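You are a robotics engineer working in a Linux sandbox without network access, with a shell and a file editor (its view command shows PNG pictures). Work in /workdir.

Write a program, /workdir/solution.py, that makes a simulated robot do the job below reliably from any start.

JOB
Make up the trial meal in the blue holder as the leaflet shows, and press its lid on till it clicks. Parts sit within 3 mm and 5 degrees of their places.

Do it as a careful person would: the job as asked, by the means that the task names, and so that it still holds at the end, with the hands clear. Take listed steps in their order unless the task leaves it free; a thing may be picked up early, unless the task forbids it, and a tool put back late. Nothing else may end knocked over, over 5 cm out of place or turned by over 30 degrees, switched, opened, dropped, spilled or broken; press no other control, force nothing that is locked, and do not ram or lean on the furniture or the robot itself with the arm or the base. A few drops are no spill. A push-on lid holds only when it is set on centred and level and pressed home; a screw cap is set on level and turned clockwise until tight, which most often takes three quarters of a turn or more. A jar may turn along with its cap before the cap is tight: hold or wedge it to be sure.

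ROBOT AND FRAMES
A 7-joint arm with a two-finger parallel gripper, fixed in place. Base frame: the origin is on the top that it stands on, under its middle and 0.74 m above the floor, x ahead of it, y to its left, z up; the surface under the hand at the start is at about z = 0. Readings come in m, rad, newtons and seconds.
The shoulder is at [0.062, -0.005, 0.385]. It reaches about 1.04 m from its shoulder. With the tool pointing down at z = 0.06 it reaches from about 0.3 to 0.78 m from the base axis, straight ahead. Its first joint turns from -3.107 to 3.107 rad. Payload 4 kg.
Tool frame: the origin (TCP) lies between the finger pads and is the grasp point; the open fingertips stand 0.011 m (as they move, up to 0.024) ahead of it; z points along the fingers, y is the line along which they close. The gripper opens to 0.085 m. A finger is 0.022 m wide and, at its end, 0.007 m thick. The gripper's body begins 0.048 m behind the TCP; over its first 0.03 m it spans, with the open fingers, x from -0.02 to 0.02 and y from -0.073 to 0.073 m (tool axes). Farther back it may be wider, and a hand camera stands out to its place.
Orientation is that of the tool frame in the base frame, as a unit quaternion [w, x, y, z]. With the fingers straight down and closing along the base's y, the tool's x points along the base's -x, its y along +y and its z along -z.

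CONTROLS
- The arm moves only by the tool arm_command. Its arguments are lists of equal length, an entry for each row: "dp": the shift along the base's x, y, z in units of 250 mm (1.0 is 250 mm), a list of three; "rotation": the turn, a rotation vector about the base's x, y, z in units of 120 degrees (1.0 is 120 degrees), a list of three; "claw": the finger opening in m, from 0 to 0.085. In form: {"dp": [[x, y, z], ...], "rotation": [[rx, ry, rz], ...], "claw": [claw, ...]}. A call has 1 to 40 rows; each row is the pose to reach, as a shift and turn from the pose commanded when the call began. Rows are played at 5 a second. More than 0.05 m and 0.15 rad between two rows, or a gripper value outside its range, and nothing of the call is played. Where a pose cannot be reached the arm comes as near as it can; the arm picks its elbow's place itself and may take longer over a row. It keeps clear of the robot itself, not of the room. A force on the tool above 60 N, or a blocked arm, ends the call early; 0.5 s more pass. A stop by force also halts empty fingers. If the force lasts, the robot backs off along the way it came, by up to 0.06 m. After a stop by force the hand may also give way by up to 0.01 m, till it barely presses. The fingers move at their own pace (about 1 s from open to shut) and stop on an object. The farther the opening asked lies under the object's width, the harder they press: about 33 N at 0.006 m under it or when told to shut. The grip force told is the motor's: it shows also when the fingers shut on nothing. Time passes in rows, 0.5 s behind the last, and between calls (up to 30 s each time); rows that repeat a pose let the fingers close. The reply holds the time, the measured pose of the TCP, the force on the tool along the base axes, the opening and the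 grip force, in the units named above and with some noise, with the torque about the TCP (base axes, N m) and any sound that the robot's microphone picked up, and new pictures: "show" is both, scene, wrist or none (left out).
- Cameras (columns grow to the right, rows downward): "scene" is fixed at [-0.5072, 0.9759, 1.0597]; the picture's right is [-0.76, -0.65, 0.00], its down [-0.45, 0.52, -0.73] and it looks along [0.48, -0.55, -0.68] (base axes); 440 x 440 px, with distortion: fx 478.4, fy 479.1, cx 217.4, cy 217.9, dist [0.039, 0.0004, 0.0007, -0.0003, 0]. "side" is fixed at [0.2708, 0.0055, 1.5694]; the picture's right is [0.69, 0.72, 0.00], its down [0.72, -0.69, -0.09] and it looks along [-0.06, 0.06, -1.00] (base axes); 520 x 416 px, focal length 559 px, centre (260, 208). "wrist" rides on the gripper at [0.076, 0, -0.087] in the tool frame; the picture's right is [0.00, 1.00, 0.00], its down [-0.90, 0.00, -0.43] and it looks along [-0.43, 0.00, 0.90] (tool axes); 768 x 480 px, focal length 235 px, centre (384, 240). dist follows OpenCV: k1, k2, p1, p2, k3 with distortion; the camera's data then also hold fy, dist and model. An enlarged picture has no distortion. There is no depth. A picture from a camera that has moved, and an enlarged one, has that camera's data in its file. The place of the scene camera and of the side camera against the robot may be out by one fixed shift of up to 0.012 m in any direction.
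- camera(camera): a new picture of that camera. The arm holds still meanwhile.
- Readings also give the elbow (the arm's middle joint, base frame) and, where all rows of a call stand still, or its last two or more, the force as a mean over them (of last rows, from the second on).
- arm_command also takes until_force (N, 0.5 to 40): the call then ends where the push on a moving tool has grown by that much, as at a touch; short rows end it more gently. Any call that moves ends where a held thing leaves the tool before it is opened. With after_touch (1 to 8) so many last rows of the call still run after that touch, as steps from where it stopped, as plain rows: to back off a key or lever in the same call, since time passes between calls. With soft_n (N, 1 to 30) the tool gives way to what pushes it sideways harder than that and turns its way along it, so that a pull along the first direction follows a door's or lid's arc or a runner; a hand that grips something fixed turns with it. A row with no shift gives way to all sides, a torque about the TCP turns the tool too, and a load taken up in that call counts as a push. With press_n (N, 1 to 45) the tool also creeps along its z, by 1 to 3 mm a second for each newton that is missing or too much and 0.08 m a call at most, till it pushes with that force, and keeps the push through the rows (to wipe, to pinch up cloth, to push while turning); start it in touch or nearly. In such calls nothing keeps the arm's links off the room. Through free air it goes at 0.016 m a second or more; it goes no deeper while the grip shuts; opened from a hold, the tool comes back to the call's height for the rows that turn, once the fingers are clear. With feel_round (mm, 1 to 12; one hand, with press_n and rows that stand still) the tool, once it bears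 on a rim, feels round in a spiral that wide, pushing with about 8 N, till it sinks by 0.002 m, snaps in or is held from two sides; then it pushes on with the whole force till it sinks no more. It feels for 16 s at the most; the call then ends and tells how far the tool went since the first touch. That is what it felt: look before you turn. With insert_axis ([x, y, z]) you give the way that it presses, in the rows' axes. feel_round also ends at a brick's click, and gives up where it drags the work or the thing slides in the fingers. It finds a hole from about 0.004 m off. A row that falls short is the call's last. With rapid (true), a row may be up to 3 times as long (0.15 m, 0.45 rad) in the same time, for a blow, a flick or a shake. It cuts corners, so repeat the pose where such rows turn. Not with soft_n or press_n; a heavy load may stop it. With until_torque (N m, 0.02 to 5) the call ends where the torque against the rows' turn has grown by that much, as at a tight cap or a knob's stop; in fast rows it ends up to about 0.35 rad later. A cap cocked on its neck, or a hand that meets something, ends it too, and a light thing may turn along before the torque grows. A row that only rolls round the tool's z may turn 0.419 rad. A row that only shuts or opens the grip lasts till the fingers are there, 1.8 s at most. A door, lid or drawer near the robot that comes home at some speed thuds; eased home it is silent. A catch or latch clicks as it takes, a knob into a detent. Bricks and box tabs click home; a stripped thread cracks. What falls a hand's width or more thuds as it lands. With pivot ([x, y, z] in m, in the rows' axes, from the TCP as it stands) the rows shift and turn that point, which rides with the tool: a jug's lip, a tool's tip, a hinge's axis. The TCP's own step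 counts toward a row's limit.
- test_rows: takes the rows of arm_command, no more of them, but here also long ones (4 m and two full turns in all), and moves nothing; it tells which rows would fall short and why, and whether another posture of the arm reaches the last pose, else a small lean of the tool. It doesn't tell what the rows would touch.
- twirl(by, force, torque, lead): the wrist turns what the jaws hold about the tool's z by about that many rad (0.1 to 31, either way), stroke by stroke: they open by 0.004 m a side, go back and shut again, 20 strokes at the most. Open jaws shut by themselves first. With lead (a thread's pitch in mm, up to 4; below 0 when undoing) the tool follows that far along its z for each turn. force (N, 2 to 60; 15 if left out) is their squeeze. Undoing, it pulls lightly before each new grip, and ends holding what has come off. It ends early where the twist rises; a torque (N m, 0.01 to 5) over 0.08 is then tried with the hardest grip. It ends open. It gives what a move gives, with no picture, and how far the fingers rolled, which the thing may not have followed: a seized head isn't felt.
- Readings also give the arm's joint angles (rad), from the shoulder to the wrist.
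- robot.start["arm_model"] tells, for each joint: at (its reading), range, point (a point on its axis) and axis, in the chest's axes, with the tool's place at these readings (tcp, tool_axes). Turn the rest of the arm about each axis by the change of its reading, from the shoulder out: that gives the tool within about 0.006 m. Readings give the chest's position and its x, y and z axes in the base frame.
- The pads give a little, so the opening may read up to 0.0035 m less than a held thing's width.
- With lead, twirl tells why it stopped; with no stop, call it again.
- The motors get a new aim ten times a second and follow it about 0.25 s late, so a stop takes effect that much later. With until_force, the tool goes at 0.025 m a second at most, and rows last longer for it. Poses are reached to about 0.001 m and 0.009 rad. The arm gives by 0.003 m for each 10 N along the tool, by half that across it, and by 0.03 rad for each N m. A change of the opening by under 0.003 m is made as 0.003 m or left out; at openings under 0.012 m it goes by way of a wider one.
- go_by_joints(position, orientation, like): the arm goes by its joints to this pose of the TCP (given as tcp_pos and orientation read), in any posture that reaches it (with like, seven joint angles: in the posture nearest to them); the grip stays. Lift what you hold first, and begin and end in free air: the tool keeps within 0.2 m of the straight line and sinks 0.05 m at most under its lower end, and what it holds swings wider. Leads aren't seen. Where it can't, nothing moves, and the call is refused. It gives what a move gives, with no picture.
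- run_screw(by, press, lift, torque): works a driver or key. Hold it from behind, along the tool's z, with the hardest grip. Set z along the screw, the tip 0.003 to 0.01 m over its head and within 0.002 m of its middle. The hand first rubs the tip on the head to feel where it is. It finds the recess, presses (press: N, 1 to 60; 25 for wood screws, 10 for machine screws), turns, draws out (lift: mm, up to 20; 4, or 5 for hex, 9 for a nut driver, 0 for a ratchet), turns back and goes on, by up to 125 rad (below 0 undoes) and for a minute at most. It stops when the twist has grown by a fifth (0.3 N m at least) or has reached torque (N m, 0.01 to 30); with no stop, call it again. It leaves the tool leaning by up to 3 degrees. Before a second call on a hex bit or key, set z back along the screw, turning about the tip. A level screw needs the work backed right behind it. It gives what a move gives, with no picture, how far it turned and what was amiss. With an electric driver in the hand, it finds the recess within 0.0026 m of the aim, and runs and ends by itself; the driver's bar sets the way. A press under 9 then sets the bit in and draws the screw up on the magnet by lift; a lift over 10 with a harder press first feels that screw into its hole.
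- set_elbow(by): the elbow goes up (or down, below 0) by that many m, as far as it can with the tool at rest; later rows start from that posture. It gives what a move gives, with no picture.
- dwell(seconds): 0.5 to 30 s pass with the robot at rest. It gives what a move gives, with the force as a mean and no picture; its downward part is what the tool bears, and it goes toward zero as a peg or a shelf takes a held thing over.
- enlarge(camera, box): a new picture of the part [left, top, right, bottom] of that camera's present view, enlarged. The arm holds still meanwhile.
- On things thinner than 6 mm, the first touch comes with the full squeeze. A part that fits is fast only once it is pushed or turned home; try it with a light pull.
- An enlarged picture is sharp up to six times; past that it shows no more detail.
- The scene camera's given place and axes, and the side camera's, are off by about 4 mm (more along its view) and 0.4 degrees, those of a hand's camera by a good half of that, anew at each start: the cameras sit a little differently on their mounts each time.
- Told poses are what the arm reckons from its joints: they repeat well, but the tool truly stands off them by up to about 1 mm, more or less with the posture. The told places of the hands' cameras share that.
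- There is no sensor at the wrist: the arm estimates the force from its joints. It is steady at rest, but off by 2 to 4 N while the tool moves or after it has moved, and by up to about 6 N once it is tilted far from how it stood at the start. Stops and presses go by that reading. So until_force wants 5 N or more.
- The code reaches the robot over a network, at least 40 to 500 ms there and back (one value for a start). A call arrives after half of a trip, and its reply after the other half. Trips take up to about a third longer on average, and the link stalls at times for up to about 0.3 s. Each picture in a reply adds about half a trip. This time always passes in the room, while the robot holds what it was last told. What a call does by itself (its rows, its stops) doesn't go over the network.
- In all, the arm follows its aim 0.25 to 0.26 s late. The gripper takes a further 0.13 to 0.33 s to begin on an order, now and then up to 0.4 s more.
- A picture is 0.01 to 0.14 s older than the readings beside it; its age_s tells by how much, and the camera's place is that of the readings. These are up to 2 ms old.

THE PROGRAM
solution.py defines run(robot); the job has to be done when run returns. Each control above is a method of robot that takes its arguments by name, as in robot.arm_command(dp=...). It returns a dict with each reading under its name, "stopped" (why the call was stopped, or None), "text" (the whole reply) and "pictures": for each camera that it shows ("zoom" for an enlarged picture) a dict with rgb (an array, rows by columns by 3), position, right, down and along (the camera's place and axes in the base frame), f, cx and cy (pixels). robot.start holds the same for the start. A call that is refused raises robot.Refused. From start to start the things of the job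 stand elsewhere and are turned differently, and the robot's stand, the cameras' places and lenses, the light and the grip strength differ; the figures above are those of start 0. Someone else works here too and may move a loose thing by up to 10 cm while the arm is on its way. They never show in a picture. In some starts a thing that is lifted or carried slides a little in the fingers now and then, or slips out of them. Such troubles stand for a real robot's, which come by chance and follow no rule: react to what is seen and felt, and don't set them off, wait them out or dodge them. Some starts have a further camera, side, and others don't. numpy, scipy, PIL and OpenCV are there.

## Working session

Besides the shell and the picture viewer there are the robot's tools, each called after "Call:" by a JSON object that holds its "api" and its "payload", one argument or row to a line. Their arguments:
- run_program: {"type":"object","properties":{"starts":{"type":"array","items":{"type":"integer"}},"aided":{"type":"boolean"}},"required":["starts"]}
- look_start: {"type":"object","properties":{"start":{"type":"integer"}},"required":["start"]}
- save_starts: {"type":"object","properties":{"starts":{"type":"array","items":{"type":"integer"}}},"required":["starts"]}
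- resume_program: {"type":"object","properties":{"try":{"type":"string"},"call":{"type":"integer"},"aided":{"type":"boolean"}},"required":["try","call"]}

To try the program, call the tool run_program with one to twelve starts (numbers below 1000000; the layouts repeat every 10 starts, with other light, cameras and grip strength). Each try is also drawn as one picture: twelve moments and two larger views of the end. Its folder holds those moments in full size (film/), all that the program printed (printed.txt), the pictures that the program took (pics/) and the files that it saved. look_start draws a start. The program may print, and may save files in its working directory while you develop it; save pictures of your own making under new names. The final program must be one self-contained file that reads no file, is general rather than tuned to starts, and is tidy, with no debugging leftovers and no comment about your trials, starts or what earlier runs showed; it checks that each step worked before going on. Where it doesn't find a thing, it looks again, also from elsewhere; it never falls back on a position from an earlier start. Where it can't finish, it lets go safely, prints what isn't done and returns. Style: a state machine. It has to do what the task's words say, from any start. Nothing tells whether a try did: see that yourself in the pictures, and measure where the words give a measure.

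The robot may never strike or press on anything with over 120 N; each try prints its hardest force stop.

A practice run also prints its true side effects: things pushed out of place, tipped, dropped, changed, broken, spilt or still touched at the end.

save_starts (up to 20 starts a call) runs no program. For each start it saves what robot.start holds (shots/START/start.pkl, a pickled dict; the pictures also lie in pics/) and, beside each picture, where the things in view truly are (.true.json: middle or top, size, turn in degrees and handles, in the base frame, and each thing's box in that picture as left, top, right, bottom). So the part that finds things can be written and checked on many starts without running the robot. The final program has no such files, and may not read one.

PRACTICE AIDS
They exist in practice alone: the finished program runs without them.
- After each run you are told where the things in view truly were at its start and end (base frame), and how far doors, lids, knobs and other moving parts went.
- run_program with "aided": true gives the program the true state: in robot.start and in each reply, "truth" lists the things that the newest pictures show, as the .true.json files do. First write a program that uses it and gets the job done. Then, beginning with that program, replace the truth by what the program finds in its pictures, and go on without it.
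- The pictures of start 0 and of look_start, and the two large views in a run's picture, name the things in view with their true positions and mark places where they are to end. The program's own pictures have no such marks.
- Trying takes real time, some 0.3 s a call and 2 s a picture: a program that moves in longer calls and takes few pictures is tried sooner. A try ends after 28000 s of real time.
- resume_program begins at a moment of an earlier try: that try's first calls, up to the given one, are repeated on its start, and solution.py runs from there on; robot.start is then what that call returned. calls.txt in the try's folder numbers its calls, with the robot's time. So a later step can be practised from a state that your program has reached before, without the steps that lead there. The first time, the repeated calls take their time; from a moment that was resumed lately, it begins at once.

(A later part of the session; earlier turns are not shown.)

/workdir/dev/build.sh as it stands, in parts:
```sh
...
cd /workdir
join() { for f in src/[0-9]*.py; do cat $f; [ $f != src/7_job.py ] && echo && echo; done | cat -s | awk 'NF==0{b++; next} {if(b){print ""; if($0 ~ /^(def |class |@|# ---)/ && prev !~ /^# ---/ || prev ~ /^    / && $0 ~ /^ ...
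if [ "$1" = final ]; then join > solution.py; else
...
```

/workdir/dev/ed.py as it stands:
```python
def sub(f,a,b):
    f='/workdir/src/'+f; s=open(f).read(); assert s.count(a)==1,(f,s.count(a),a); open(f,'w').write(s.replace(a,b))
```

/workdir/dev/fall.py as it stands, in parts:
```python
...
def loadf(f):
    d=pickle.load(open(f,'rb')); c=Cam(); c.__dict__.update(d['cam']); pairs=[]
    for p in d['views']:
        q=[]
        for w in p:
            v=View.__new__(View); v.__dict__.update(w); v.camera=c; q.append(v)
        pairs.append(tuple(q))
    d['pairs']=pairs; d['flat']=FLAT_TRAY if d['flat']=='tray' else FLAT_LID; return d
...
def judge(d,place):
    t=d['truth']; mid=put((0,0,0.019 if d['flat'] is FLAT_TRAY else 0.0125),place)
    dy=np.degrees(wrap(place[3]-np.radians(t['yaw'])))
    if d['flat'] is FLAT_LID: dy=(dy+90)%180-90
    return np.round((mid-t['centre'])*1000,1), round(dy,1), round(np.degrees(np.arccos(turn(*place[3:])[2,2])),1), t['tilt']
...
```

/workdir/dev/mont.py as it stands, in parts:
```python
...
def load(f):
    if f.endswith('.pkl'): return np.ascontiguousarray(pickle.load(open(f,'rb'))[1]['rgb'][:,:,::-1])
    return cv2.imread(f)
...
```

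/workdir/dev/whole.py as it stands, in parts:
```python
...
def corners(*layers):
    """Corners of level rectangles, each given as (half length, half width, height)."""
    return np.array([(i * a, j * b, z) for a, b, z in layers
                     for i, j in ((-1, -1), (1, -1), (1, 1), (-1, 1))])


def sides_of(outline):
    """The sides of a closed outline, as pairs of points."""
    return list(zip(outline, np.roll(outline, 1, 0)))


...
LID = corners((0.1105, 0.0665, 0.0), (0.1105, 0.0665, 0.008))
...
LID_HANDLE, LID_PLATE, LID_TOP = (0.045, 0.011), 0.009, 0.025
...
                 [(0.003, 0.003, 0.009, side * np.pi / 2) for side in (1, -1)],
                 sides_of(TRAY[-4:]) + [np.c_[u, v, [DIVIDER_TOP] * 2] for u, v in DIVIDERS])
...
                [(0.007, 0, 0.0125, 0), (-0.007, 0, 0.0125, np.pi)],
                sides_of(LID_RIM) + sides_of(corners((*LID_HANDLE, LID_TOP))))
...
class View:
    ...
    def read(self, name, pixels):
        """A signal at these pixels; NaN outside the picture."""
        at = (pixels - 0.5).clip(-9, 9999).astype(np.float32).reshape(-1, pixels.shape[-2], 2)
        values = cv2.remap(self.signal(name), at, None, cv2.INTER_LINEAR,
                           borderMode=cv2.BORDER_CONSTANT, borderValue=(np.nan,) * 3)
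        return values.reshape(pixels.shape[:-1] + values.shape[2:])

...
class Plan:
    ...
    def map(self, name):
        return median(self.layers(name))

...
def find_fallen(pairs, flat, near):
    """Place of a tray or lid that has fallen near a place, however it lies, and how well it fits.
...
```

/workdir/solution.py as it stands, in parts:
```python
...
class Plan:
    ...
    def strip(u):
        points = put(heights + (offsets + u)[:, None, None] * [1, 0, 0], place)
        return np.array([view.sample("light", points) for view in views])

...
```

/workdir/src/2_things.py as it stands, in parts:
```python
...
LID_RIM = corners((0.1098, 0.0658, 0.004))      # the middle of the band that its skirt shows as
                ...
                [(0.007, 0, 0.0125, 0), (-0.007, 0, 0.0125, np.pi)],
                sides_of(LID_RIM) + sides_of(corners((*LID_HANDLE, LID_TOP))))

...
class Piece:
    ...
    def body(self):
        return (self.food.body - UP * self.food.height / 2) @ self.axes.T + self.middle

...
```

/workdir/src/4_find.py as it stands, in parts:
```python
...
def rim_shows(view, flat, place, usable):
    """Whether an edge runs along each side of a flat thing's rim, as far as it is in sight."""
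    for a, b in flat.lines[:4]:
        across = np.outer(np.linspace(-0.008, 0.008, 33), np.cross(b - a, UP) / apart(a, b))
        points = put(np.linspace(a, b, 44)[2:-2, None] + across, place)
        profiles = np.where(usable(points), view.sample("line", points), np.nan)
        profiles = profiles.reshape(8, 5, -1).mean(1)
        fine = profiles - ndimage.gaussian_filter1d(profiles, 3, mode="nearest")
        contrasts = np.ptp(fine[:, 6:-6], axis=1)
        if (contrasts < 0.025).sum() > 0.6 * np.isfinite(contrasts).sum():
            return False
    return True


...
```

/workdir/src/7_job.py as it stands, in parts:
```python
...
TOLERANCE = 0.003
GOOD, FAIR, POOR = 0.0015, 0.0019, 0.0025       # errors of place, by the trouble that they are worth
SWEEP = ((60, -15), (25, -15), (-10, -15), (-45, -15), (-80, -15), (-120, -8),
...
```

```bash
cd /workdir; grep "STATE nudge\|STATE fetch_food\|STATE put_aside\| inside \|TROUBLE" runs/057_start153/log.txt | cut -c1-200 | sed -n 1,140p | awk '{ if ($2=="inside") {print} else {printf "%s %s %s | ", $1,$3,$4} }' | cut -c1-260 | sed -n 1,75p
```

```text
75.9 fetch_food ('pea | 97.3 put_aside ('pea | 135.1 seat_tray SIMULATED | 165.6 put_aside  |  272.8  inside 0 
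272.8 fetch_food ('meatball', |  318.2  inside 1 m0[-0.4, -0.1]
318.2 fetch_food ('meatball', | 348.8 place_food stopped |  412.4  inside 1 m0[0.5, 0.0]
412.4 fetch_food ('meatball', |  448.7  inside 2 m0[0.5, 0.1] m1[23.3, -0.7]
448.7 nudge ('meatball', |  471.7  inside 2 m0[0.3, -1.0] m1[0.2, 0.6]
471.7 fetch_food ('meatball', |  523.2  inside 3 m0[0.3, 0.1] m1[0.4, 1.5] m2[0.0, -2.4]
523.2 nudge ('meatball', |  545.5  inside 3 m0[0.1, -0.8] m1[-0.2, 0.6] m2[0.0, -3.0]
545.5 nudge ('meatball', |  571.8  inside 3 m0[-0.3, -0.1] m1[-0.3, 1.8] m2[-0.3, -0.6]
571.8 fetch_food ('meatball', |  613.0  inside 4 m0[-0.4, -0.3] m1[-1.2, 1.7] m2[-0.8, -1.0] m3[-2.0, -20.4]
613.0 nudge ('meatball', |  640.7  inside 4 m0[0.1, -0.9] m1[0.1, 0.8] m2[-0.2, -1.4] m3[-1.4, -20.9]
640.7 nudge ('meatball', |  664.1  inside 4 m0[0.2, -0.9] m1[0.0, 0.7] m2[-0.4, -1.4] m3[-1.4, -0.8]
664.1 nudge ('meatball', |  692.6  inside 4 m0[0.1, -0.7] m1[-0.1, 0.9] m2[-0.4, -1.2] m3[-1.5, -0.6]
692.6 nudge ('meatball', |  718.9  inside 4 m0[0.1, -0.8] m1[0.0, 0.8] m2[-0.4, -1.3] m3[-1.6, -0.7]
718.9 fetch_food ('meatball', |  765.8  inside 5 m0[0.2, -1.0] m1[0.1, 0.6] m2[-0.2, -1.4] m3[-1.3, -0.6] m4[-2.2, -1.0]
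765.8 nudge ('meatball', |  790.4  inside 5 m0[0.0, -1.0] m1[-0.0, 0.7] m2[-0.5, -1.5] m3[-1.6, -0.6] m4[-1.7, -0.8]
790.4 nudge ('meatball', |  812.2  inside 5 m0[0.0, -1.0] m1[0.1, 0.7] m2[-0.4, -1.4] m3[-1.6, -0.7] m4[-1.7, -0.8]
812.2 nudge ('meatball', |  841.5  inside 5 m0[0.2, -0.9] m1[0.0, 0.9] m2[-0.2, -1.4] m3[-1.4, -0.6] m4[-1.4, -0.6]
841.5 nudge ('meatball', |  867.8  inside 5 m0[0.3, -0.9] m1[0.4, 0.7] m2[-0.1, -1.5] m3[-1.3, -0.7] m4[0.7, 0.2]
867.8 fetch_food ('meatball', |  924.0  inside 6 m0[0.1, -0.9] m1[-0.1, 0.9] m2[-0.3, -1.3] m3[-1.6, -0.3] m4[0.1, 0.3] m5[-2.2, -2.5]
924.0 nudge ('meatball', |  952.5  inside 6 m0[0.3, -0.8] m1[0.2, 0.8] m2[-0.2, -1.3] m3[-1.4, -0.5] m4[0.2, 0.4] m5[-1.9, -2.3]
952.5 nudge ('meatball', |  976.5  inside 6 m0[0.5, -0.8] m1[0.3, 0.9] m2[0.0, -1.3] m3[-1.2, -0.1] m4[0.2, 0.4] m5[-1.8, -2.1]
976.5 nudge ('meatball', | 1002.7  inside 6 m0[0.5, -0.6] m1[0.3, 1.2] m2[0.1, -0.9] m3[-1.2, 0.0] m4[0.1, 0.7] m5[-1.5, -1.0]
1002.7 fetch_food ('gravy | 1050.6  inside 7 m0[1.1, -0.6] m1[1.2, 1.1] m2[0.4, -0.7] m3[-0.7, -0.3] m4[0.8, 0.9] m5[-1.1, -1.0] g0[24.9, -0.9]
1050.6 nudge ('gravy | 1073.3  inside 7 m0[1.3, -0.2] m1[1.3, 1.1] m2[0.6, -0.7] m3[-0.5, -0.4] m4[0.9, 0.8] m5[-1.0, -0.9] g0[-0.6, 0.7]
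1073.3 fetch_food ('gravy | 1116.7  inside 8 m0[1.3, -0.0] m1[1.1, 1.2] m2[0.4, -0.7] m3[-0.6, -0.5] m4[0.8, 1.0] m5[-1.1, -0.7] g0[-0.6, 1.1] g1[-0.9, -1.1]
1116.7 fetch_food ('gravy | 1168.0  inside 9 m0[1.1, -0.4] m1[1.1, 1.1] m2[0.4, -0.5] m3[-0.7, -0.0] m4[0.7, 1.0] m5[-1.2, -0.7] g0[-0.5, 0.9] g1[-1.0, -1.1] g2[-1.5, -0.8]
1168.0 nudge ('gravy | 1189.0  inside 9 m0[1.3, -0.3] m1[1.3, 1.1] m2[0.6, -0.6] m3[-0.5, -0.1] m4[0.7, 0.9] m5[-1.0, -0.6] g0[-0.4, 0.8] g1[-0.8, -1.1] g2[-0.6, -0.5]
1189.0 fetch_food ('rice | 1230.3  inside 10 m0[1.4, -0.1] m1[1.4, 1.2] m2[0.6, -0.5] m3[-0.6, 0.1] m4[0.8, 0.9] m5[-1.0, -0.6] g0[-0.5, 1.0] g1[-0.8, -1.0] g2[-0.6, -0.4] r0[-0.5, -0.9]
1230.3 fetch_food ('rice | 1284.4  inside 11 m0[1.3, -0.3] m1[1.4, 1.1] m2[0.5, -0.6] m3[-0.5, -0.3] m4[0.9, 0.9] m5[-1.1, -0.8] g0[-0.4, 0.9] g1[-0.8, -1.1] g2[-0.6, -0.5] r0[-0.5, -0.9] r1[-0.9, -0.1]
1284.4 fetch_food ('pea | 1306.7 put_aside ('pea | 1332.0  inside 11 m0[0.8, -1.0] m1[0.4, 0.5] m2[0.1, -1.5] m3[-0.9, -0.8] m4[0.7, 0.3] m5[-1.6, -1.1] g0[-1.0, 0.2] g1[-1.5, -1.6] g2[-1.2, -1.1] r0[-0.9, -1.3] r1[-1.2, -0.5]
1332.0 nudge ('meatball', | 1361.0  inside 11 m0[0.4, -0.4] m1[0.2, 1.3] m2[0.1, -0.8] m3[-1.1, 0.3] m4[-0.1, 0.9] m5[-1.7, -0.8] g0[-1.0, 1.4] g1[-1.8, -1.3] g2[-1.5, -0.5] r0[-1.2, -1.0] r1[-1.4, -0.2]
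1361.0 nudge ('gravy | 1382.2  inside 11 m0[0.2, -0.4] m1[0.1, 1.4] m2[-0.1, -0.9] m3[-1.3, 0.2] m4[-0.2, 0.9] m5[-1.9, -0.7] g0[0.0, 0.4] g1[-2.0, -1.3] g2[-1.7, -0.6] r0[-1.3, -0.9] r1[-1.6, -0.1]
1382.2 nudge ('meatball', | 1411.2  inside 11 m0[0.5, -0.4] m1[0.5, 1.2] m2[0.1, -0.9] m3[-1.0, 0.0] m4[-0.1, 0.9] m5[-1.8, -0.6] g0[0.4, 0.2] g1[-1.7, -1.3] g2[-1.3, -0.6] r0[-1.1, -0.9] r1[-1.3, -0.2]
1411.2 nudge ('meatball', | 1448.6  inside 11 m0[0.8, -0.9] m1[0.5, 0.5] m2[0.3, -1.3] m3[-0.9, -0.7] m4[0.5, 0.5] m5[-1.8, -0.8] g0[0.5, -0.5] g1[-1.4, -1.6] g2[-1.1, -1.0] r0[-0.8, -1.2] r1[-1.1, -0.5]
1448.6 nudge ('meatball', | 1476.6  inside 11 m0[0.3, -0.4] m1[0.2, 1.4] m2[-0.1, -0.8] m3[-1.2, -0.0] m4[-0.3, 1.0] m5[-2.1, -0.5] g0[0.1, 0.3] g1[-1.9, -1.1] g2[-1.6, -0.5] r0[-1.3, -0.8] r1[-1.5, -0.0]
1476.6 nudge ('meatball', | 1506.5  inside 11 m0[0.3, -0.3] m1[0.3, 1.4] m2[-0.0, -0.7] m3[-1.3, 0.2] m4[-1.0, 1.1] m5[-2.9, -0.1] g0[0.1, 0.3] g1[-1.9, -1.2] g2[-1.6, -0.5] r0[-1.3, -0.8] r1[-1.5, -0.1]
1506.5 nudge ('meatball', | 1543.0  inside 11 m0[0.4, -0.5] m1[0.4, 1.3] m2[0.1, -0.8] m3[-1.1, 0.1] m4[-0.9, 1.0] m5[-2.7, 1.1] g0[0.3, 0.2] g1[-1.7, -1.2] g2[-1.4, -0.5] r0[-1.1, -0.9] r1[-1.3, -0.1]
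1543.0 fetch_food ('meatball', | 1592.5  inside 11 m0[0.4, -0.3] m1[0.3, 1.4] m2[-0.5, -0.5] m3[-1.2, 0.2] m4[-1.0, 1.0] m5[-1.5, -2.1] g0[0.1, 0.2] g1[-1.8, -1.2] g2[-1.5, -0.5] r0[-1.2, -0.8] r1[-1.3, -0.0]
1592.5 nudge ('meatball', | 1616.8  inside 11 m0[0.4, -0.4] m1[0.3, 1.4] m2[-0.5, -0.5] m3[-1.2, 0.2] m4[-0.9, 0.9] m5[-1.5, -2.2] g0[0.3, 0.3] g1[-1.8, -1.3] g2[-1.5, -0.5] r0[-1.2, -1.0] r1[-1.3, -0.2]
1616.8 nudge ('meatball', | 1651.5  inside 11 m0[0.9, -1.1] m1[0.6, 0.4] m2[-0.3, -1.2] m3[-0.8, -1.0] m4[-0.4, 0.4] m5[-1.1, -2.6] g0[0.6, -0.6] g1[-1.4, -1.8] g2[-1.0, -1.2] r0[-0.8, -1.4] r1[-1.0, -0.6]
1651.5 nudge ('meatball', | 1682.3  inside 11 m0[0.4, -0.5] m1[0.3, 1.2] m2[-0.6, -0.6] m3[-1.2, -0.0] m4[-1.0, 1.0] m5[-1.4, -1.5] g0[0.2, 0.2] g1[-1.9, -1.2] g2[-1.5, -0.6] r0[-1.3, -0.9] r1[-1.4, -0.2]
1682.3 nudge ('meatball', | 1706.4  inside 11 m0[0.3, -0.3] m1[0.3, 1.3] m2[-0.6, -0.4] m3[-1.3, 0.3] m4[-1.0, 1.0] m5[-1.5, -1.4] g0[0.0, 0.3] g1[-2.0, -1.3] g2[-1.6, -0.5] r0[-1.3, -0.9] r1[-1.4, -0.2]
1706.4 nudge ('gravy | 1729.7  inside 11 m0[1.3, -0.1] m1[1.2, 1.2] m2[-0.0, -0.4] m3[-0.5, -0.1] m4[-0.3, 1.0] m5[-0.6, -1.4] g0[1.1, 0.3] g1[0.6, -0.7] g2[-0.6, -0.4] r0[-0.4, -0.8] r1[-0.7, -0.0]
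1729.7 fetch_food ('pea | 1770.1  inside 12 m0[0.7, -1.1] m1[0.2, 0.2] m2[-0.6, -1.2] m3[-1.1, -1.0] m4[-0.7, 0.3] m5[-1.3, -2.0] g0[0.3, -0.7] g1[-0.3, -1.5] g2[-1.5, -1.3] r0[-1.2, -1.4] r1[-1.4, -0.7] p0[-0.7, 15.7]
1770.1 nudge ('gravy | 1798.6  inside 12 m0[1.0, -0.4] m1[1.0, 1.0] m2[-0.3, -0.5] m3[-0.8, -0.0] m4[-0.6, 0.9] m5[-1.0, -1.5] g0[0.8, 0.1] g1[0.8, 0.1] g2[-0.9, -0.6] r0[-0.8, -1.0] r1[-1.1, -0.3] p0[0.1, 16.0]
1798.6 nudge ('pea | 1817.2  inside 12 m0[1.0, -0.4] m1[1.0, 1.0] m2[-0.2, -0.5] m3[-0.7, -0.3] m4[-0.5, 0.9] m5[-0.9, -1.5] g0[0.9, 0.1] g1[0.8, 0.1] g2[-0.9, -0.6] r0[-0.7, -1.0] r1[-1.0, -0.3] p0[0.6, -1.4]
1817.2 nudge ('pea | 1836.5  inside 12 m0[0.7, -0.9] m1[0.2, 0.5] m2[-0.5, -1.0] m3[-1.1, -0.8] m4[-0.7, 0.5] m5[-1.3, -1.8] g0[0.3, -0.5] g1[0.3, -0.3] g2[-1.4, -1.1] r0[-1.1, -1.2] r1[-1.4, -0.5] p0[-0.7, -0.7]
1836.5 nudge ('gravy | 1861.6  inside 12 m0[0.9, -0.2] m1[1.0, 1.3] m2[-0.3, -0.2] m3[-0.8, -0.1] m4[-0.5, 1.2] m5[-0.9, -1.3] g0[1.0, 0.4] g1[0.8, 0.4] g2[0.0, -0.0] r0[-0.8, -0.8] r1[-1.0, 0.1] p0[0.1, -0.0]
1861.6 fetch_food ('pea | 1898.0  inside 13 m0[0.8, -0.9] m1[0.1, 0.5] m2[-0.5, -1.0] m3[-1.0, -0.7] m4[-0.7, 0.5] m5[-1.2, -1.7] g0[0.4, -0.5] g1[0.4, -0.3] g2[-0.5, -0.8] r0[-1.0, -1.2] r1[-1.3, -0.5] p0[-0.5, -0.7] p1[-0.7,
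1898.0 nudge ('rice | 1925.5  inside 13 m0[0.3, -0.2] m1[0.1, 1.5] m2[-0.8, -0.3] m3[-1.3, 0.3] m4[-1.1, 1.1] m5[-1.5, -1.2] g0[0.3, 0.7] g1[0.0, 0.3] g2[-0.8, -0.0] r0[-0.7, 0.3] r1[-1.6, 0.0] p0[-1.1, -0.2] p1[-1.1, -24.
1925.5 nudge ('rice | 1949.3  inside 13 m0[0.5, -0.1] m1[0.3, 1.6] m2[-0.4, -0.2] m3[-1.1, 0.5] m4[-0.9, 1.3] m5[-1.3, -1.1] g0[0.3, 0.5] g1[0.3, 0.4] g2[-0.6, 0.0] r0[-0.4, 0.3] r1[-0.1, 0.7] p0[-0.8, -0.1] p1[-0.7, -24.4
1949.3 nudge ('pea | 1975.7  inside 13 m0[0.3, -0.2] m1[0.2, 1.4] m2[-0.6, -0.4] m3[-1.3, 0.1] m4[-1.0, 1.0] m5[-1.4, -1.3] g0[0.0, 0.2] g1[0.1, 0.2] g2[-0.8, -0.2] r0[-0.7, 0.2] r1[-0.3, 0.4] p0[-1.1, -0.4] p1[-0.4, -1.8
1975.7 nudge ('pea | 2000.1  inside 13 m0[1.2, 0.1] m1[1.3, 1.6] m2[0.0, -0.0] m3[-0.5, 0.4] m4[-0.3, 1.4] m5[-0.6, -1.0] g0[1.2, 0.6] g1[1.1, 0.6] g2[0.3, 0.2] r0[0.2, 0.4] r1[0.3, 0.8] p0[0.4, 0.1] p1[1.0, -0.3]
2000.1 nudge ('meatball', | 2027.0  inside 13 m0[0.2, -1.1] m1[-0.5, -0.2] m2[-1.0, -1.2] m3[-1.5, -1.1] m4[-1.1, 0.3] m5[-1.7, -2.0] g0[-0.1, -0.8] g1[-0.1, -0.5] g2[-0.9, -1.0] r0[-0.8, -0.5] r1[-0.6, -0.2] p0[-1.0, -0.9] p1[-
2027.0 nudge ('meatball', | 2059.1  inside 13 m0[-0.4, -0.4] m1[-0.9, 1.0] m2[-1.1, 0.1] m3[-1.9, 0.0] m4[-1.7, 0.9] m5[-2.1, -1.4] g0[-0.6, 0.3] g1[-0.6, 0.1] g2[-1.4, -0.3] r0[-1.3, 0.0] r1[-0.9, 0.3] p0[-1.6, -0.5] p1[-1.0, -
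2059.1 nudge ('meatball', | 2087.4  inside 13 m0[0.5, -0.3] m1[-0.0, 0.6] m2[-0.5, 0.0] m3[1.6, -0.2] m4[-1.2, 0.9] m5[-1.6, -1.4] g0[0.3, 0.0] g1[0.1, -0.0] g2[-0.7, -0.3] r0[-0.7, -0.1] r1[-0.5, 0.2] p0[-1.0, -0.5] p1[-0.3, -0
2087.4 fetch_food ('pea | 2127.5  inside 14 m0[0.3, -1.3] m1[-0.3, -0.3] m2[-0.7, -0.7] m3[1.6, -1.4] m4[-1.0, 0.0] m5[-1.6, -2.1] g0[0.0, -0.9] g1[-0.1, -0.7] g2[-0.9, -1.2] r0[-0.8, -0.6] r1[-0.6, -0.4] p0[-1.0, -1.0] p1[-0.
2127.5 nudge ('meatball', | 2152.4  inside 14 m0[-0.3, -0.5] m1[-0.9, 0.9] m2[-1.0, 0.1] m3[0.2, 1.0] m4[-2.3, 0.9] m5[-2.0, -1.4] g0[-0.4, 0.2] g1[-0.5, 0.0] g2[-1.3, -0.3] r0[-1.2, -0.0] r1[-0.8, 0.3] p0[-1.6, -0.5] p1[-1.0, -
2152.4 nudge ('meatball', | 2176.8  inside 14 m0[-0.3, -0.5] m1[-0.6, 0.6] m2[-1.0, 0.0] m3[0.1, 0.9] m4[-0.5, -0.9] m5[-2.0, -1.6] g0[-0.5, 0.2] g1[-0.6, -0.0] g2[-1.4, -0.5] r0[-1.3, -0.1] r1[-0.9, 0.1] p0[-1.6, -0.6] p1[-1.3,
2176.8 nudge ('gravy | 2199.6  inside 14 m0[0.6, -0.3] m1[0.2, 0.7] m2[-0.4, 0.0] m3[0.7, 0.9] m4[0.0, -0.8] m5[-1.3, -1.4] g0[0.6, 0.1] g1[0.2, 0.1] g2[0.5, 0.1] r0[-0.6, -0.1] r1[-0.4, 0.2] p0[-0.8, -0.5] p1[-0.4, -0.9] p
2199.6 nudge ('pea | 2215.5  inside 14 m0[0.7, -0.2] m1[0.5, 0.8] m2[-0.3, 0.3] m3[0.9, 1.0] m4[0.4, -0.6] m5[-1.2, -1.3] g0[0.6, 0.3] g1[0.5, 0.3] g2[0.7, 0.3] r0[-0.4, 0.1] r1[-0.2, 0.4] p0[-0.1, -0.3] p1[0.3, -0.8] p2[
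2254.5 press_lid SIMULATED | 2290.0 put_aside  | 2359.1  inside 14 m0[-0.3, -1.2] m1[-0.4, -0.2] m2[-1.1, -0.7] m3[0.1, -0.0] m4[-0.3, -1.6] m5[-2.2, -2.3] g0[-0.1, -0.6] g1[-0.4, -0.8] g2[-0.3, -0.7] r0[-1.2, -0.8] r1[-0.9, -0.7] p0[-1.1, -1.4] p1[
2359.1 nudge ('pea | 2381.2  inside 14 m0[0.3, -0.8] m1[0.3, 0.4] m2[-0.5, -0.1] m3[0.6, 0.5] m4[0.1, -1.1] m5[-1.6, -1.8] g0[0.4, -0.3] g1[0.5, -0.2] g2[0.5, -0.2] r0[-0.5, -0.5] r1[-0.4, -0.3] p0[-0.0, -0.8] p1[1.1, -0.
2420.4 press_lid SIMULATED | 2453.5 put_aside  | 2526.1  inside 14 m0[-0.1, -1.1] m1[-0.3, -0.1] m2[-0.9, -0.5] m3[0.2, 0.1] m4[-0.2, -1.4] m5[-2.0, -2.1] g0[0.1, -0.3] g1[-0.2, -0.6] g2[-0.1, -0.6] r0[-1.0, -0.7] r1[-0.8, -0.5] p0[-1.0, -1.3] p1[-0
2526.1 nudge ('pea | 2552.8  inside 14 m0[0.5, -0.5] m1[0.5, 0.5] m2[-0.4, -0.1] m3[0.8, 0.5] m4[0.1, -1.1] m5[-1.5, -1.7] g0[0.5, -0.1] g1[0.6, -0.0] g2[0.7, -0.1] r0[-0.4, -0.4] r1[-0.4, -0.1] p0[-0.1, -0.6] p1[0.9, -0.
2596.1 press_lid SIMULATED | 2628.7 put_aside  | 2699.1  inside 14 m0[-0.3, -1.3] m1[-0.5, -0.3] m2[-1.0, -0.7] m3[0.0, -0.2] m4[-0.3, -1.6] m5[-2.2, -2.3] g0[-0.2, -0.6] g1[-0.5, -0.8] g2[-0.3, -0.8] r0[-1.5, -1.4] r1[-1.0, -0.8] p0[-1.4, -1.9] p1[
```

```bash
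cd /workdir; cat > dev/fall3.py <<'E'
from fall import *
from multiprocessing import Pool
fs=[f for f in sorted(glob.glob('/workdir/runs/05[67]_*/fall*.pk')) if pickle.load(open(f,'rb'))['flat']=='lid']
H=sides_of(corners((*LID_HANDLE, LID_TOP)))
V={'top':(sides_of(corners((0.1098,0.0658,0.008)))+H,0.005),
   'topout':(sides_of(LID[4:])+H,0.005),
   'both':(sides_of(LID[4:])+sides_of(LID[:4])+H+H,0.005),
   'top.01':(sides_of(corners((0.1098,0.0658,0.008)))+H,0.012),
   }
def one(a):
    f,k=a; d=loadf(f); FLAT_LID.lines,FLAT_LID.steep=V[k]; cv2.setNumThreads(1)
    p,fit=find_fallen(d['pairs'],FLAT_LID,d['near']); e,dy,t,tt=judge(d,p); return np.r_[e,dy,t-tt,fit]
with Pool(2) as P:
    for k in V:
        R=np.array(P.map(one,[(f,k) for f in fs])); print(k,len(R),'xy max',np.hypot(R[:,0],R[:,1]).max().round(1),'z',np.sort(R[:,2]),'tilt',np.abs(R[:,4]).max(),'yaw',np.abs(R[:,3]).max(),'fit',R[:,5].min().round(2),flush=True)
E
python3 dev/fall3.py
```

```text
top 29 xy max 3.6 z [-4.9 -4.3 -3.8 -3.8 -3.6 -3.3 -2.9 -2.6 -2.3 -2.2 -2.1 -1.6 -1.1 -1.1 -0.6 -0.5 -0.3 -0.2  0.1  0.4  0.4  0.4  1.2  1.7  1.7  1.8  1.8  2.3  2.8] tilt 3.3 yaw 1.2 fit 0.4
topout 29 xy max 3.7 z [-6.  -5.9 -5.7 -5.4 -4.9 -3.3 -3.1 -2.6 -2.4 -2.3 -2.2 -2.1 -2.1 -1.9 -1.6 -1.4 -1.4 -1.1 -0.7 -0.7 -0.5 -0.5 -0.5 -0.4 -0.4 -0.3  0.2  0.6  0.8] tilt 4.2 yaw 0.7 fit 0.42
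both 29 xy max 3.3 z [-2.7 -2.6 -2.4 -2.2 -2.  -1.9 -1.8 -1.6 -1.4 -1.4 -1.4 -1.3 -1.1 -1.1 -0.9 -0.9 -0.8 -0.7 -0.5 -0.5 -0.4 -0.4 -0.1 -0.   0.2  0.3  0.4  1.1  2. ] tilt 2.9000000000000004 yaw 0.8 fit 0.37
top.01 29 xy max 3.8 z [-5.1 -4.5 -4.2 -3.9 -3.8 -3.8 -3.3 -3.2 -3.1 -2.9 -2.8 -2.1 -2.1 -2.1 -1.7 -1.5 -1.3 -1.1 -0.9 -0.4 -0.1  0.2  0.3  0.5  1.8  1.9  2.   2.1  3.1] tilt 3.2 yaw 1.2 fit 0.37
```

```bash
cd /workdir; python3 - <<'E'
import re
s=open('dev/fall3.py').read()
a=s.index('V={'); b=s.index('def one')
s=s[:a]+"V={'both2':(sides_of(LID[4:])+sides_of(LID[:4])+H+sides_of(corners((*LID_HANDLE, LID_PLATE))),0.005),'both1':(sides_of(LID[4:])+sides_of(LID[:4])+H,0.005)}\n"+s[b:]
s+='''
FLAT_LID.lines=V['both1'][0]
for s in (150,151,154,155):
    a,b=loadf(f'/workdir/runs/055_start{s}/fall2.pk'),loadf(f'/workdir/runs/055_start{s}/fall3.pk')
    pairs=[(x[1],y[1]) for x,y in zip(a['pairs'],b['pairs'])]
    print([round(float(find_fallen(pairs,F,np.r_[a['near'][:2],0.023,0])[1]),2) for F in (FLAT_LID,FLAT_TRAY)])
'''
open('dev/fall3.py','w').write(s)
E
python3 dev/fall3.py
```

```text
both2 29 xy max 3.4 z [-2.4 -2.3 -2.2 -1.9 -1.5 -1.2 -1.1 -1.  -0.9 -0.8 -0.8 -0.6 -0.6 -0.5 -0.5 -0.4 -0.3 -0.2  0.   0.2  0.3  0.4  0.5  0.6  0.7  1.   1.3  1.4  1.9] tilt 2.6 yaw 0.8 fit 0.37
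both1 29 xy max 3.4 z [-2.4 -2.3 -2.3 -2.2 -1.7 -1.4 -1.3 -1.3 -1.3 -1.1 -1.  -0.8 -0.7 -0.7 -0.7 -0.6 -0.6 -0.4 -0.4 -0.4 -0.3 -0.2  0.1  0.4  0.5  0.5  0.6  1.3  2.3] tilt 2.6 yaw 0.8 fit 0.41
[0.03, 0.01]
[0.17, 0.05]
[0.06, 0.01]
[0.14, 0.08]
```

```bash
cd /workdir/dev; python3 - <<'E'
from ed import sub
sub('2_things.py', 'sides_of(LID_RIM) + sides_of(corners((*LID_HANDLE, LID_TOP))))', 'sides_of(LID[:4]) + sides_of(LID[4:]) + sides_of(corners((*LID_HANDLE, LID_TOP))))')
sub('4_find.py', 'for a, b in flat.lines[:4]:', 'for a, b in sides_of(flat.body[-4:]):')
sub('7_job.py', 'GOOD, FAIR, POOR = 0.0015, 0.0019, 0.0025       # errors of place, by the trouble that they are worth', 'GOOD, FAIR, POOR = 0.0015, 0.0019, 0.0025   # errors of place, by the trouble that they are worth')
E
cd ..; dev/build.sh final; awk 'length>100{print FILENAME": "FNR": "length}' solution.py; python3 -m pyflakes solution.py 2>&1 | head; python3 - <<'E'
import re,collections
s=open('/workdir/solution.py').read()
names=set(re.findall(r'^\s*(?:def|class) (\w+)',s,re.M))|set(re.findall(r'\b[A-Z][A-Z_]{2,}\b',s))|set(re.findall(r'self\.(\w+)',s))
print([n for n in names if len(re.findall(r'\b'+n+r'\b',s))<2])
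E
sed -n '/^FLAT_TRAY/,/^class Food/p' solution.py; sed -n '/def watch_way/,/def lower_flat/p' solution.py
```

```text
2069 solution.py
python3.13: No module named pyflakes
['WARP_INVERSE_MAP', 'TCP', 'run', 'INTER_NEAREST', 'MORPH_BLACKHAT', 'CC_STAT_AREA']
FLAT_TRAY = Flat("tray", TRAY, "dark", 0.03, 0.0005, 0.004,     # taken by a divider
                 [(0.003, 0.003, 0.009, side * np.pi / 2) for side in (1, -1)],
                 sides_of(TRAY[-4:]) + [np.c_[u, v, [DIVIDER_TOP] * 2] for u, v in DIVIDERS])
FLAT_LID = Flat("lid", LID_RIM, "line", 0.005, 0.0008, 0.022,   # taken by its handle
                [(0.007, 0, 0.0125, 0), (-0.007, 0, 0.0125, np.pi)],
                sides_of(LID[:4]) + sides_of(LID[4:]) + sides_of(corners((*LID_HANDLE, LID_TOP))))


@dataclass(eq=False)
class Food:
    def watch_way(self, origin):
        """Take pictures of the way from there to the holder, by which to find what falls on it."""
        ends = np.array([origin[:3], self.scene.holder[:3]])
        points, self.way = np.concatenate([around(end, 0.14) for end in ends]), []
        for eye in ends.mean(0) + rings((0.11, 0.38), count=3):
            with suppress(Trouble):
                view = self.look(points, eye)
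                self.way.append((self.arm.pose, points, view))

    def take_flat(self, flat, place, goals):
        """Take the tray or the lid, and note what the hand holds."""
        arm, fallen = self.arm, self.carried is not None
        grasp = self.scene.grasp_flat(flat, place, goals)
        if grasp is None:
            raise Trouble(f"there is no room for the fingers at the {flat.name}")
        arm.grip(flat.width + 0.024)
        above = np.r_[put(UP * (HOVER_HEIGHT - 0.012), np.r_[grasp[:3], place[3:]]), grasp[3:]]
        self.move(above, exact=True)
        found_again = fallen or self.missed is not None and apart(self.missed, place) < TOLERANCE
        if not found_again and not self.still_there(flat, place):
            self.missed = place
            raise Trouble(f"the {flat.name} does not show where it was")
        self.descend(grasp, 0.006 * fallen)
        if abs(arm.grip(0.0) - flat.width) > 0.003:
            raise Trouble(f"the fingers did not shut on the {flat.name}")
        self.load, self.searches = Load.taken(flat.body, place, arm.measured), 0
        self.carried, self.origin = flat, self.origin if fallen else place

    def retrieve(self):
        """Find the tray or the lid that has slipped, and take it up to put it back where it lay."""
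        flat, pairs = self.carried, []
        self.searches += 1
        for pose, points, before in self.way if self.searches < MOST_SEARCHES else ():
            self.move(pose)
            pairs.append((before, self.picture(points)))
        place, fit = find_fallen(pairs, flat, self.lost_at) if pairs else (None, 0)
        if fit < 0.3:
            self.carried, self.searches = None, 0
            return self.survey
        self.take_flat(flat, place, [self.origin])
        self.arm.rise(0.06)
        return self.put_aside

    def lower_flat(self, goal):
```

```bash
cd /workdir; cp solution.py dev/final_058.py; cp -r src src_v8; cat > dev/judge.py <<'E'
"""stdin lines: start | tray x y z yaw | 14 x (x y z) | lid x y z yaw   (mm, degrees)"""
import sys, numpy as np
from scipy.optimize import linear_sum_assignment as lsa
HOLD={0:(240,200,-90),2:(240,200,-90),3:(240,200,-90),4:(240,150,-90),8:(240,150,-90),1:(311.1,-28.3,-135),7:(311.1,-28.3,-135),5:(381.8,42.4,-135),6:(381.8,42.4,-135),9:(381.8,42.4,-135)}
S=[[(u,v) for u in(-82.3,-49,-15.7) for v in(38,4)],[(u,-36) for u in(-82.3,-49,-15.7)],[(31,27.2),(31,-27.2)],[(80,0),(80,36.3),(80,-36.3)]]
Z=[(26,27),(21,22),(24,24),(23,23)]
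for l in sys.stdin:
    if not l.strip(): continue
    s,t,f,d=[np.array(p.replace(',',' ').split(),float) for p in l.split('|')]; s=int(s[0]); f=f.reshape(-1,3); assert len(f)==14
    h=HOLD[s%10]; out=[]
    for o in (t[:2],h[:2]):
        a=np.radians(h[2]); uv=(f[:,:2]-o)@np.array([[np.cos(a),-np.sin(a)],[np.sin(a),np.cos(a)]]); k=0; E=[]
        for sl in S:
            D=np.linalg.norm(uv[k:k+len(sl),None]-np.array(sl),axis=2); E+=list(D[lsa(D)]); k+=len(sl)
        out.append(max(E))
    zs=all(z[0]<=x<=z[1] for x,z in zip(f[:,2],[z for z,sl in zip(Z,S) for _ in sl]))
    print(s,f'food vs tray {out[0]:.1f} vs holder {out[1]:.1f} heights ok {zs} | tray {np.hypot(*(t[:2]-h[:2])):.1f} z {t[2]} yaw {t[3]-h[2]} | lid {np.hypot(*(d[:2]-t[:2])):.1f} z {d[2]} yaw {(d[3]-h[2]+90)%180-90}')
E
```

```text
(no output)
```

Call:
{"api": "run_program", "payload": {
  "starts": [65,66,67,68,69,70]
}}

```text
start 65: the program ran to its end; ended at 1054 s after 498 calls; force stops 0; side effects: none; picture: runs/058_start65/film.png
truly, at the start (base frame, m): four-part tray middle [0.493, 0.236, 0.019], turned 137.0 degrees; frozen meatball middle [0.761, 0.24, 0.025], turned 92.0 degrees; frozen meatball middle [0.656, 0.497, 0.015], turned 178.0 degrees; frozen meatball middle [0.665, 0.032, 0.015], turned 150.0 degrees; frozen meatball middle [0.738, 0.437, 0.015], turned -96.0 degrees; frozen meatball middle [0.772, 0.148, 0.014], turned 38.0 degrees; frozen meatball middle [0.468, 0.501, 0.015], turned -179.0 degrees; gravy pellet middle [0.114, -0.439, 0.01], turned 74.0 degrees; gravy pellet middle [0.07, -0.247, 0.02], turned -65.0 degrees; gravy pellet middle [0.092, -0.304, 0.02], turned 136.0 degrees; rice portion middle [0.244, -0.448, 0.012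], turned 53.0 degrees; rice portion middle [0.112, -0.203, 0.022], turned -42.0 degrees; pea portion middle [0.411, -0.149, 0.011], turned -42.0 degrees; pea portion middle [-0.054, -0.225, 0.011], turned 72.0 degrees; pea portion middle [0.315, -0.399, 0.011], turned 86.0 degrees; clear lid middle [0.264, -0.168, 0.013], turned -46.0 degrees
truly, at the end (base frame, m): four-part tray middle [0.382, 0.041, 0.027], turned -135.0 degrees; frozen meatball middle [0.42, 0.026, 0.027], turned 27.0 degrees; frozen meatball middle [0.466, 0.073, 0.027], turned 101.0 degrees; frozen meatball middle [0.419, 0.073, 0.027], turned 147.0 degrees; frozen meatball middle [0.443, 0.096, 0.027], turned -81.0 degrees; frozen meatball middle [0.444, 0.051, 0.026], turned 104.0 degrees; frozen meatball middle [0.396, 0.049, 0.027], turned 139.0 degrees; gravy pellet middle [0.391, 0.101, 0.021], turned 120.0 degrees; gravy pellet middle [0.414, 0.125, 0.021], turned -17.0 degrees; gravy pellet middle [0.368, 0.078, 0.021], turned 180.0 degrees; rice portion middle [0.379, 0.0, 0.024], turned 98.0 degrees; rice portion middle [0.341, 0.039, 0.024], turned 4.0 degrees; pea portion middle [0.352, -0.041, 0.023], turned 33.0 degrees; pea portion middle [0.299, 0.011, 0.023], turned -137.0 degrees; pea portion middle [0.325, -0.016, 0.023], turned -124.0 degrees; clear lid middle [0.382, 0.041, 0.052], turned 45.0 degrees
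fetch_food: a meatball is not where it was
The meal is made up and closed.

start 66: the program ran to its end; ended at 1237 s after 570 calls; force stops 0; side effects: none; picture: runs/058_start66/film.png
truly, at the start (base frame, m): four-part tray middle [0.517, 0.199, 0.019], turned 134.0 degrees; frozen meatball middle [0.742, 0.204, 0.025], turned -42.0 degrees; frozen meatball middle [0.455, 0.395, 0.015], turned 60.0 degrees; frozen meatball middle [0.624, 0.404, 0.025], turned -93.0 degrees; frozen meatball middle [0.626, 0.274, 0.025], turned -157.0 degrees; frozen meatball middle [0.788, 0.401, 0.015], turned -121.0 degrees; frozen meatball middle [0.677, 0.139, 0.015], turned -107.0 degrees; gravy pellet middle [0.229, -0.425, 0.01], turned 157.0 degrees; gravy pellet middle [0.186, -0.35, 0.02], turned -18.0 degrees; gravy pellet middle [0.29, -0.401, 0.01], turned 82.0 degrees; rice portion middle [-0.015, -0.309, 0.012], turned -82.0 degrees; rice portion middle [0.077, -0.159, 0.022], turned -65.0 degrees; pea portion middle [0.044, -0.242, 0.021], turned 39.0 degrees; pea portion middle [0.436, -0.097, 0.011], turned 23.0 degrees; pea portion middle [0.233, -0.302, 0.021], turned 70.0 degrees; clear lid middle [0.287, -0.164, 0.013], turned -39.0 degrees
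truly, at the end (base frame, m): four-part tray middle [0.38, 0.042, 0.027], turned -135.0 degrees; frozen meatball middle [0.465, 0.073, 0.027], turned -108.0 degrees; frozen meatball middle [0.418, 0.074, 0.027], turned 14.0 degrees; frozen meatball middle [0.395, 0.05, 0.027], turned -120.0 degrees; frozen meatball middle [0.441, 0.05, 0.027], turned -132.0 degrees; frozen meatball middle [0.441, 0.097, 0.027], turned -107.0 degrees; frozen meatball middle [0.418, 0.027, 0.027], turned -167.0 degrees; gravy pellet middle [0.39, 0.103, 0.021], turned -175.0 degrees; gravy pellet middle [0.412, 0.126, 0.021], turned 18.0 degrees; gravy pellet middle [0.366, 0.079, 0.021], turned 97.0 degrees; rice portion middle [0.34, 0.039, 0.024], turned -37.0 degrees; rice portion middle [0.378, 0.001, 0.024], turned -35.0 degrees; pea portion middle [0.298, 0.012, 0.023], turned 163.0 degrees; pea portion middle [0.324, -0.015, 0.023], turned 83.0 degrees; pea portion middle [0.351, -0.04, 0.023], turned 176.0 degrees; clear lid middle [0.38, 0.042, 0.052], turned 45.0 degrees
The meal is made up and closed.

start 67: the program ran to its end; ended at 1035 s after 472 calls; force stops 0; side effects: none; picture: runs/058_start67/film.png
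truly, at the start (base frame, m): four-part tray middle [0.506, 0.099, 0.019], turned 131.0 degrees; frozen meatball middle [0.669, 0.188, 0.025], turned -25.0 degrees; frozen meatball middle [0.334, 0.177, 0.015], turned -89.0 degrees; frozen meatball middle [0.656, 0.408, 0.015], turned 153.0 degrees; frozen meatball middle [0.591, 0.198, 0.025], turned -88.0 degrees; frozen meatball middle [0.697, 0.338, 0.015], turned -96.0 degrees; frozen meatball middle [0.728, -0.046, 0.015], turned -5.0 degrees; gravy pellet middle [-0.097, -0.152, 0.01], turned -111.0 degrees; gravy pellet middle [0.172, -0.371, 0.02], turned 22.0 degrees; gravy pellet middle [0.043, -0.253, 0.02], turned -145.0 degrees; rice portion middle [0.253, -0.497, 0.012], turned -90.0 degrees; rice portion middle [0.176, -0.554, 0.012], turned 14.0 degrees; pea portion middle [0.299, -0.388, 0.011], turned -165.0 degrees; pea portion middle [0.195, -0.452, 0.011], turned 112.0 degrees; pea portion middle [-0.085, -0.407, 0.011], turned -160.0 degrees; clear lid middle [0.176, -0.212, 0.013], turned -43.0 degrees
truly, at the end (base frame, m): four-part tray middle [0.31, -0.029, 0.027], turned -135.0 degrees; frozen meatball middle [0.326, -0.021, 0.027], turned -37.0 degrees; frozen meatball middle [0.371, -0.021, 0.027], turned -62.0 degrees; frozen meatball middle [0.372, 0.026, 0.027], turned 168.0 degrees; frozen meatball middle [0.348, 0.002, 0.027], turned -107.0 degrees; frozen meatball middle [0.395, 0.003, 0.027], turned -167.0 degrees; frozen meatball middle [0.348, -0.045, 0.027], turned -114.0 degrees; gravy pellet middle [0.343, 0.054, 0.021], turned -36.0 degrees; gravy pellet middle [0.32, 0.031, 0.021], turned 53.0 degrees; gravy pellet middle [0.297, 0.009, 0.021], turned -86.0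 degrees; rice portion middle [0.308, -0.07, 0.024], turned -73.0 degrees; rice portion middle [0.27, -0.031, 0.024], turned 58.0 degrees; pea portion middle [0.253, -0.086, 0.023], turned -60.0 degrees; pea portion middle [0.227, -0.059, 0.023], turned -139.0 degrees; pea portion middle [0.279, -0.111, 0.023], turned 0.0 degrees; clear lid middle [0.31, -0.029, 0.052], turned 45.0 degrees
The meal is made up and closed.

start 68: the program ran to its end; ended at 1564 s after 751 calls; force stops 0; side effects: none; picture: runs/058_start68/film.png
truly, at the start (base frame, m): four-part tray middle [0.28, 0.376, 0.019], turned -179.0 degrees; frozen meatball middle [0.506, 0.662, 0.015], turned -156.0 degrees; frozen meatball middle [0.503, 0.465, 0.015], turned -142.0 degrees; frozen meatball middle [0.411, 0.486, 0.025], turned -13.0 degrees; frozen meatball middle [0.251, 0.509, 0.025], turned 50.0 degrees; frozen meatball middle [0.076, 0.288, 0.015], turned -37.0 degrees; frozen meatball middle [0.193, 0.528, 0.015], turned -118.0 degrees; gravy pellet middle [0.342, -0.349, 0.01], turned 150.0 degrees; gravy pellet middle [0.248, -0.335, 0.01], turned -173.0 degrees; gravy pellet middle [0.249, -0.27, 0.02], turned -14.0 degrees; rice portion middle [0.458, -0.302, 0.012], turned -170.0 degrees; rice portion middle [0.114, -0.345, 0.012], turned -52.0 degrees; pea portion middle [0.275, -0.21, 0.021], turned 53.0 degrees; pea portion middle [0.509, -0.164, 0.011], turned 55.0 degrees; pea portion middle [0.382, 0.126, 0.011], turned -133.0 degrees; clear lid middle [0.29, -0.067, 0.013], turned -4.0 degrees
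truly, at the end (base frame, m): four-part tray middle [0.239, 0.151, 0.027], turned -90.0 degrees; frozen meatball middle [0.244, 0.166, 0.026], turned 133.0 degrees; frozen meatball middle [0.244, 0.232, 0.027], turned -113.0 degrees; frozen meatball middle [0.278, 0.167, 0.027], turned -73.0 degrees; frozen meatball middle [0.245, 0.199, 0.026], turned -104.0 degrees; frozen meatball middle [0.278, 0.232, 0.027], turned -129.0 degrees; frozen meatball middle [0.278, 0.199, 0.027], turned -90.0 degrees; gravy pellet middle [0.205, 0.199, 0.022], turned -137.0 degrees; gravy pellet middle [0.205, 0.166, 0.022], turned -102.0 degrees; gravy pellet middle [0.205, 0.232, 0.022], turned 27.0 degrees; rice portion middle [0.213, 0.12, 0.024], turned -109.0 degrees; rice portion middle [0.114, -0.345, 0.012], turned -52.0 degrees; pea portion middle [0.275, -0.21, 0.021], turned 53.0 degrees; pea portion middle [0.509, -0.164, 0.011], turned 55.0 degrees; pea portion middle [0.382, 0.126, 0.011], turned -133.0 degrees; clear lid middle [0.29, -0.067, 0.013], turned -4.0 degrees
place_food: stopped in row 10: the held thing left the tool; the commanded pose is now the measured one
place_food: stopped in row 17: the held thing left the tool; the commanded pose is now the measured one
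fetch_food: stopped in row 6: the held thing left the tool; the commanded pose is now the measured one
looking for the rice portion
looking for the rice portion
looking for the rice portion
looking for the rice portion
looking for the rice portion
Not done: a rice portion is missing; a pea portion is missing; a pea portion is missing; a pea portion is missing; the lid is not pressed home.

start 69: the program ran to its end; ended at 1042 s after 477 calls; force stops 0; side effects: none; picture: runs/058_start69/film.png
truly, at the start (base frame, m): four-part tray middle [0.583, 0.169, 0.019], turned 134.0 degrees; frozen meatball middle [0.323, 0.288, 0.015], turned 148.0 degrees; frozen meatball middle [0.815, 0.319, 0.015], turned -123.0 degrees; frozen meatball middle [0.358, 0.19, 0.015], turned -64.0 degrees; frozen meatball middle [0.651, 0.271, 0.025], turned 128.0 degrees; frozen meatball middle [0.544, 0.372, 0.015], turned -83.0 degrees; frozen meatball middle [0.721, 0.228, 0.025], turned 137.0 degrees; gravy pellet middle [0.008, -0.362, 0.01], turned 80.0 degrees; gravy pellet middle [0.334, -0.333, 0.01], turned -104.0 degrees; gravy pellet middle [0.045, -0.243, 0.02], turned -10.0 degrees; rice portion middle [0.24, -0.457, 0.012], turned 137.0 degrees; rice portion middle [0.072, -0.16, 0.022], turned -71.0 degrees; pea portion middle [0.123, -0.335, 0.021], turned -46.0 degrees; pea portion middle [0.167, -0.306, 0.021], turned -137.0 degrees; pea portion middle [0.125, -0.421, 0.011], turned -138.0 degrees; clear lid middle [0.261, -0.171, 0.013], turned -45.0 degrees
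truly, at the end (base frame, m): four-part tray middle [0.381, 0.043, 0.027], turned -135.0 degrees; frozen meatball middle [0.396, 0.05, 0.027], turned 107.0 degrees; frozen meatball middle [0.442, 0.097, 0.027], turned -106.0 degrees; frozen meatball middle [0.418, 0.074, 0.027], turned -95.0 degrees; frozen meatball middle [0.419, 0.027, 0.027], turned 63.0 degrees; frozen meatball middle [0.442, 0.05, 0.027], turned -88.0 degrees; frozen meatball middle [0.467, 0.073, 0.027], turned 71.0 degrees; gravy pellet middle [0.367, 0.079, 0.021], turned 143.0 degrees; gravy pellet middle [0.391, 0.102, 0.021], turned -90.0 degrees; gravy pellet middle [0.414, 0.125, 0.021], turned 38.0 degrees; rice portion middle [0.38, 0.001, 0.024], turned 153.0 degrees; rice portion middle [0.34, 0.039, 0.024], turned -11.0 degrees; pea portion middle [0.352, -0.041, 0.023], turned 116.0 degrees; pea portion middle [0.299, 0.01, 0.023], turned 17.0 degrees; pea portion middle [0.326, -0.015, 0.023], turned -6.0 degrees; clear lid middle [0.381, 0.043, 0.052], turned 45.0 degrees
place_food: stopped in row 7: the held thing left the tool; the commanded pose is now the measured one
The meal is made up and closed.

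start 70: the program ran to its end; ended at 1169 s after 555 calls; force stops 0; side effects: none; picture: runs/058_start70/film.png
truly, at the start (base frame, m): four-part tray middle [0.199, 0.423, 0.019], turned 1.0 degrees; frozen meatball middle [0.106, 0.678, 0.025], turned 57.0 degrees; frozen meatball middle [0.127, 0.619, 0.025], turned 115.0 degrees; frozen meatball middle [0.354, 0.442, 0.015], turned -57.0 degrees; frozen meatball middle [0.418, 0.423, 0.015], turned 11.0 degrees; frozen meatball middle [0.011, 0.453, 0.015], turned 4.0 degrees; frozen meatball middle [0.509, 0.543, 0.015], turned -48.0 degrees; gravy pellet middle [0.472, -0.136, 0.01], turned -159.0 degrees; gravy pellet middle [0.43, -0.189, 0.01], turned 180.0 degrees; gravy pellet middle [0.313, -0.138, 0.02], turned 14.0 degrees; rice portion middle [0.341, -0.268, 0.02], turned -29.0 degrees; rice portion middle [0.057, -0.2, 0.012], turned -4.0 degrees; pea portion middle [0.173, -0.313, 0.011], turned 148.0 degrees; pea portion middle [0.455, -0.242, 0.011], turned -39.0 degrees; pea portion middle [0.222, -0.198, 0.021], turned 121.0 degrees; clear lid middle [0.3, -0.02, 0.013], turned 0.0 degrees
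truly, at the end (base frame, m): four-part tray middle [0.239, 0.201, 0.027], turned -90.0 degrees; frozen meatball middle [0.277, 0.283, 0.027], turned -37.0 degrees; frozen meatball middle [0.277, 0.217, 0.027], turned 25.0 degrees; frozen meatball middle [0.243, 0.249, 0.027], turned -66.0 degrees; frozen meatball middle [0.277, 0.25, 0.027], turned 90.0 degrees; frozen meatball middle [0.244, 0.216, 0.027], turned -40.0 degrees; frozen meatball middle [0.243, 0.283, 0.027], turned -4.0 degrees; gravy pellet middle [0.203, 0.249, 0.021], turned -144.0 degrees; gravy pellet middle [0.203, 0.217, 0.021], turned -152.0 degrees; gravy pellet middle [0.204, 0.283, 0.021], turned 42.0 degrees; rice portion middle [0.267, 0.17, 0.024], turned 91.0 degrees; rice portion middle [0.212, 0.169, 0.024], turned 100.0 degrees; pea portion middle [0.275, 0.12, 0.023], turned -64.0 degrees; pea portion middle [0.239, 0.12, 0.023], turned 68.0 degrees; pea portion middle [0.203, 0.119, 0.023], turned -115.0 degrees; clear lid middle [0.239, 0.201, 0.052], turned 90.0 degrees
put_aside: stopped in row 25: the held thing left the tool; the commanded pose is now the measured one
The meal is made up and closed.
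```

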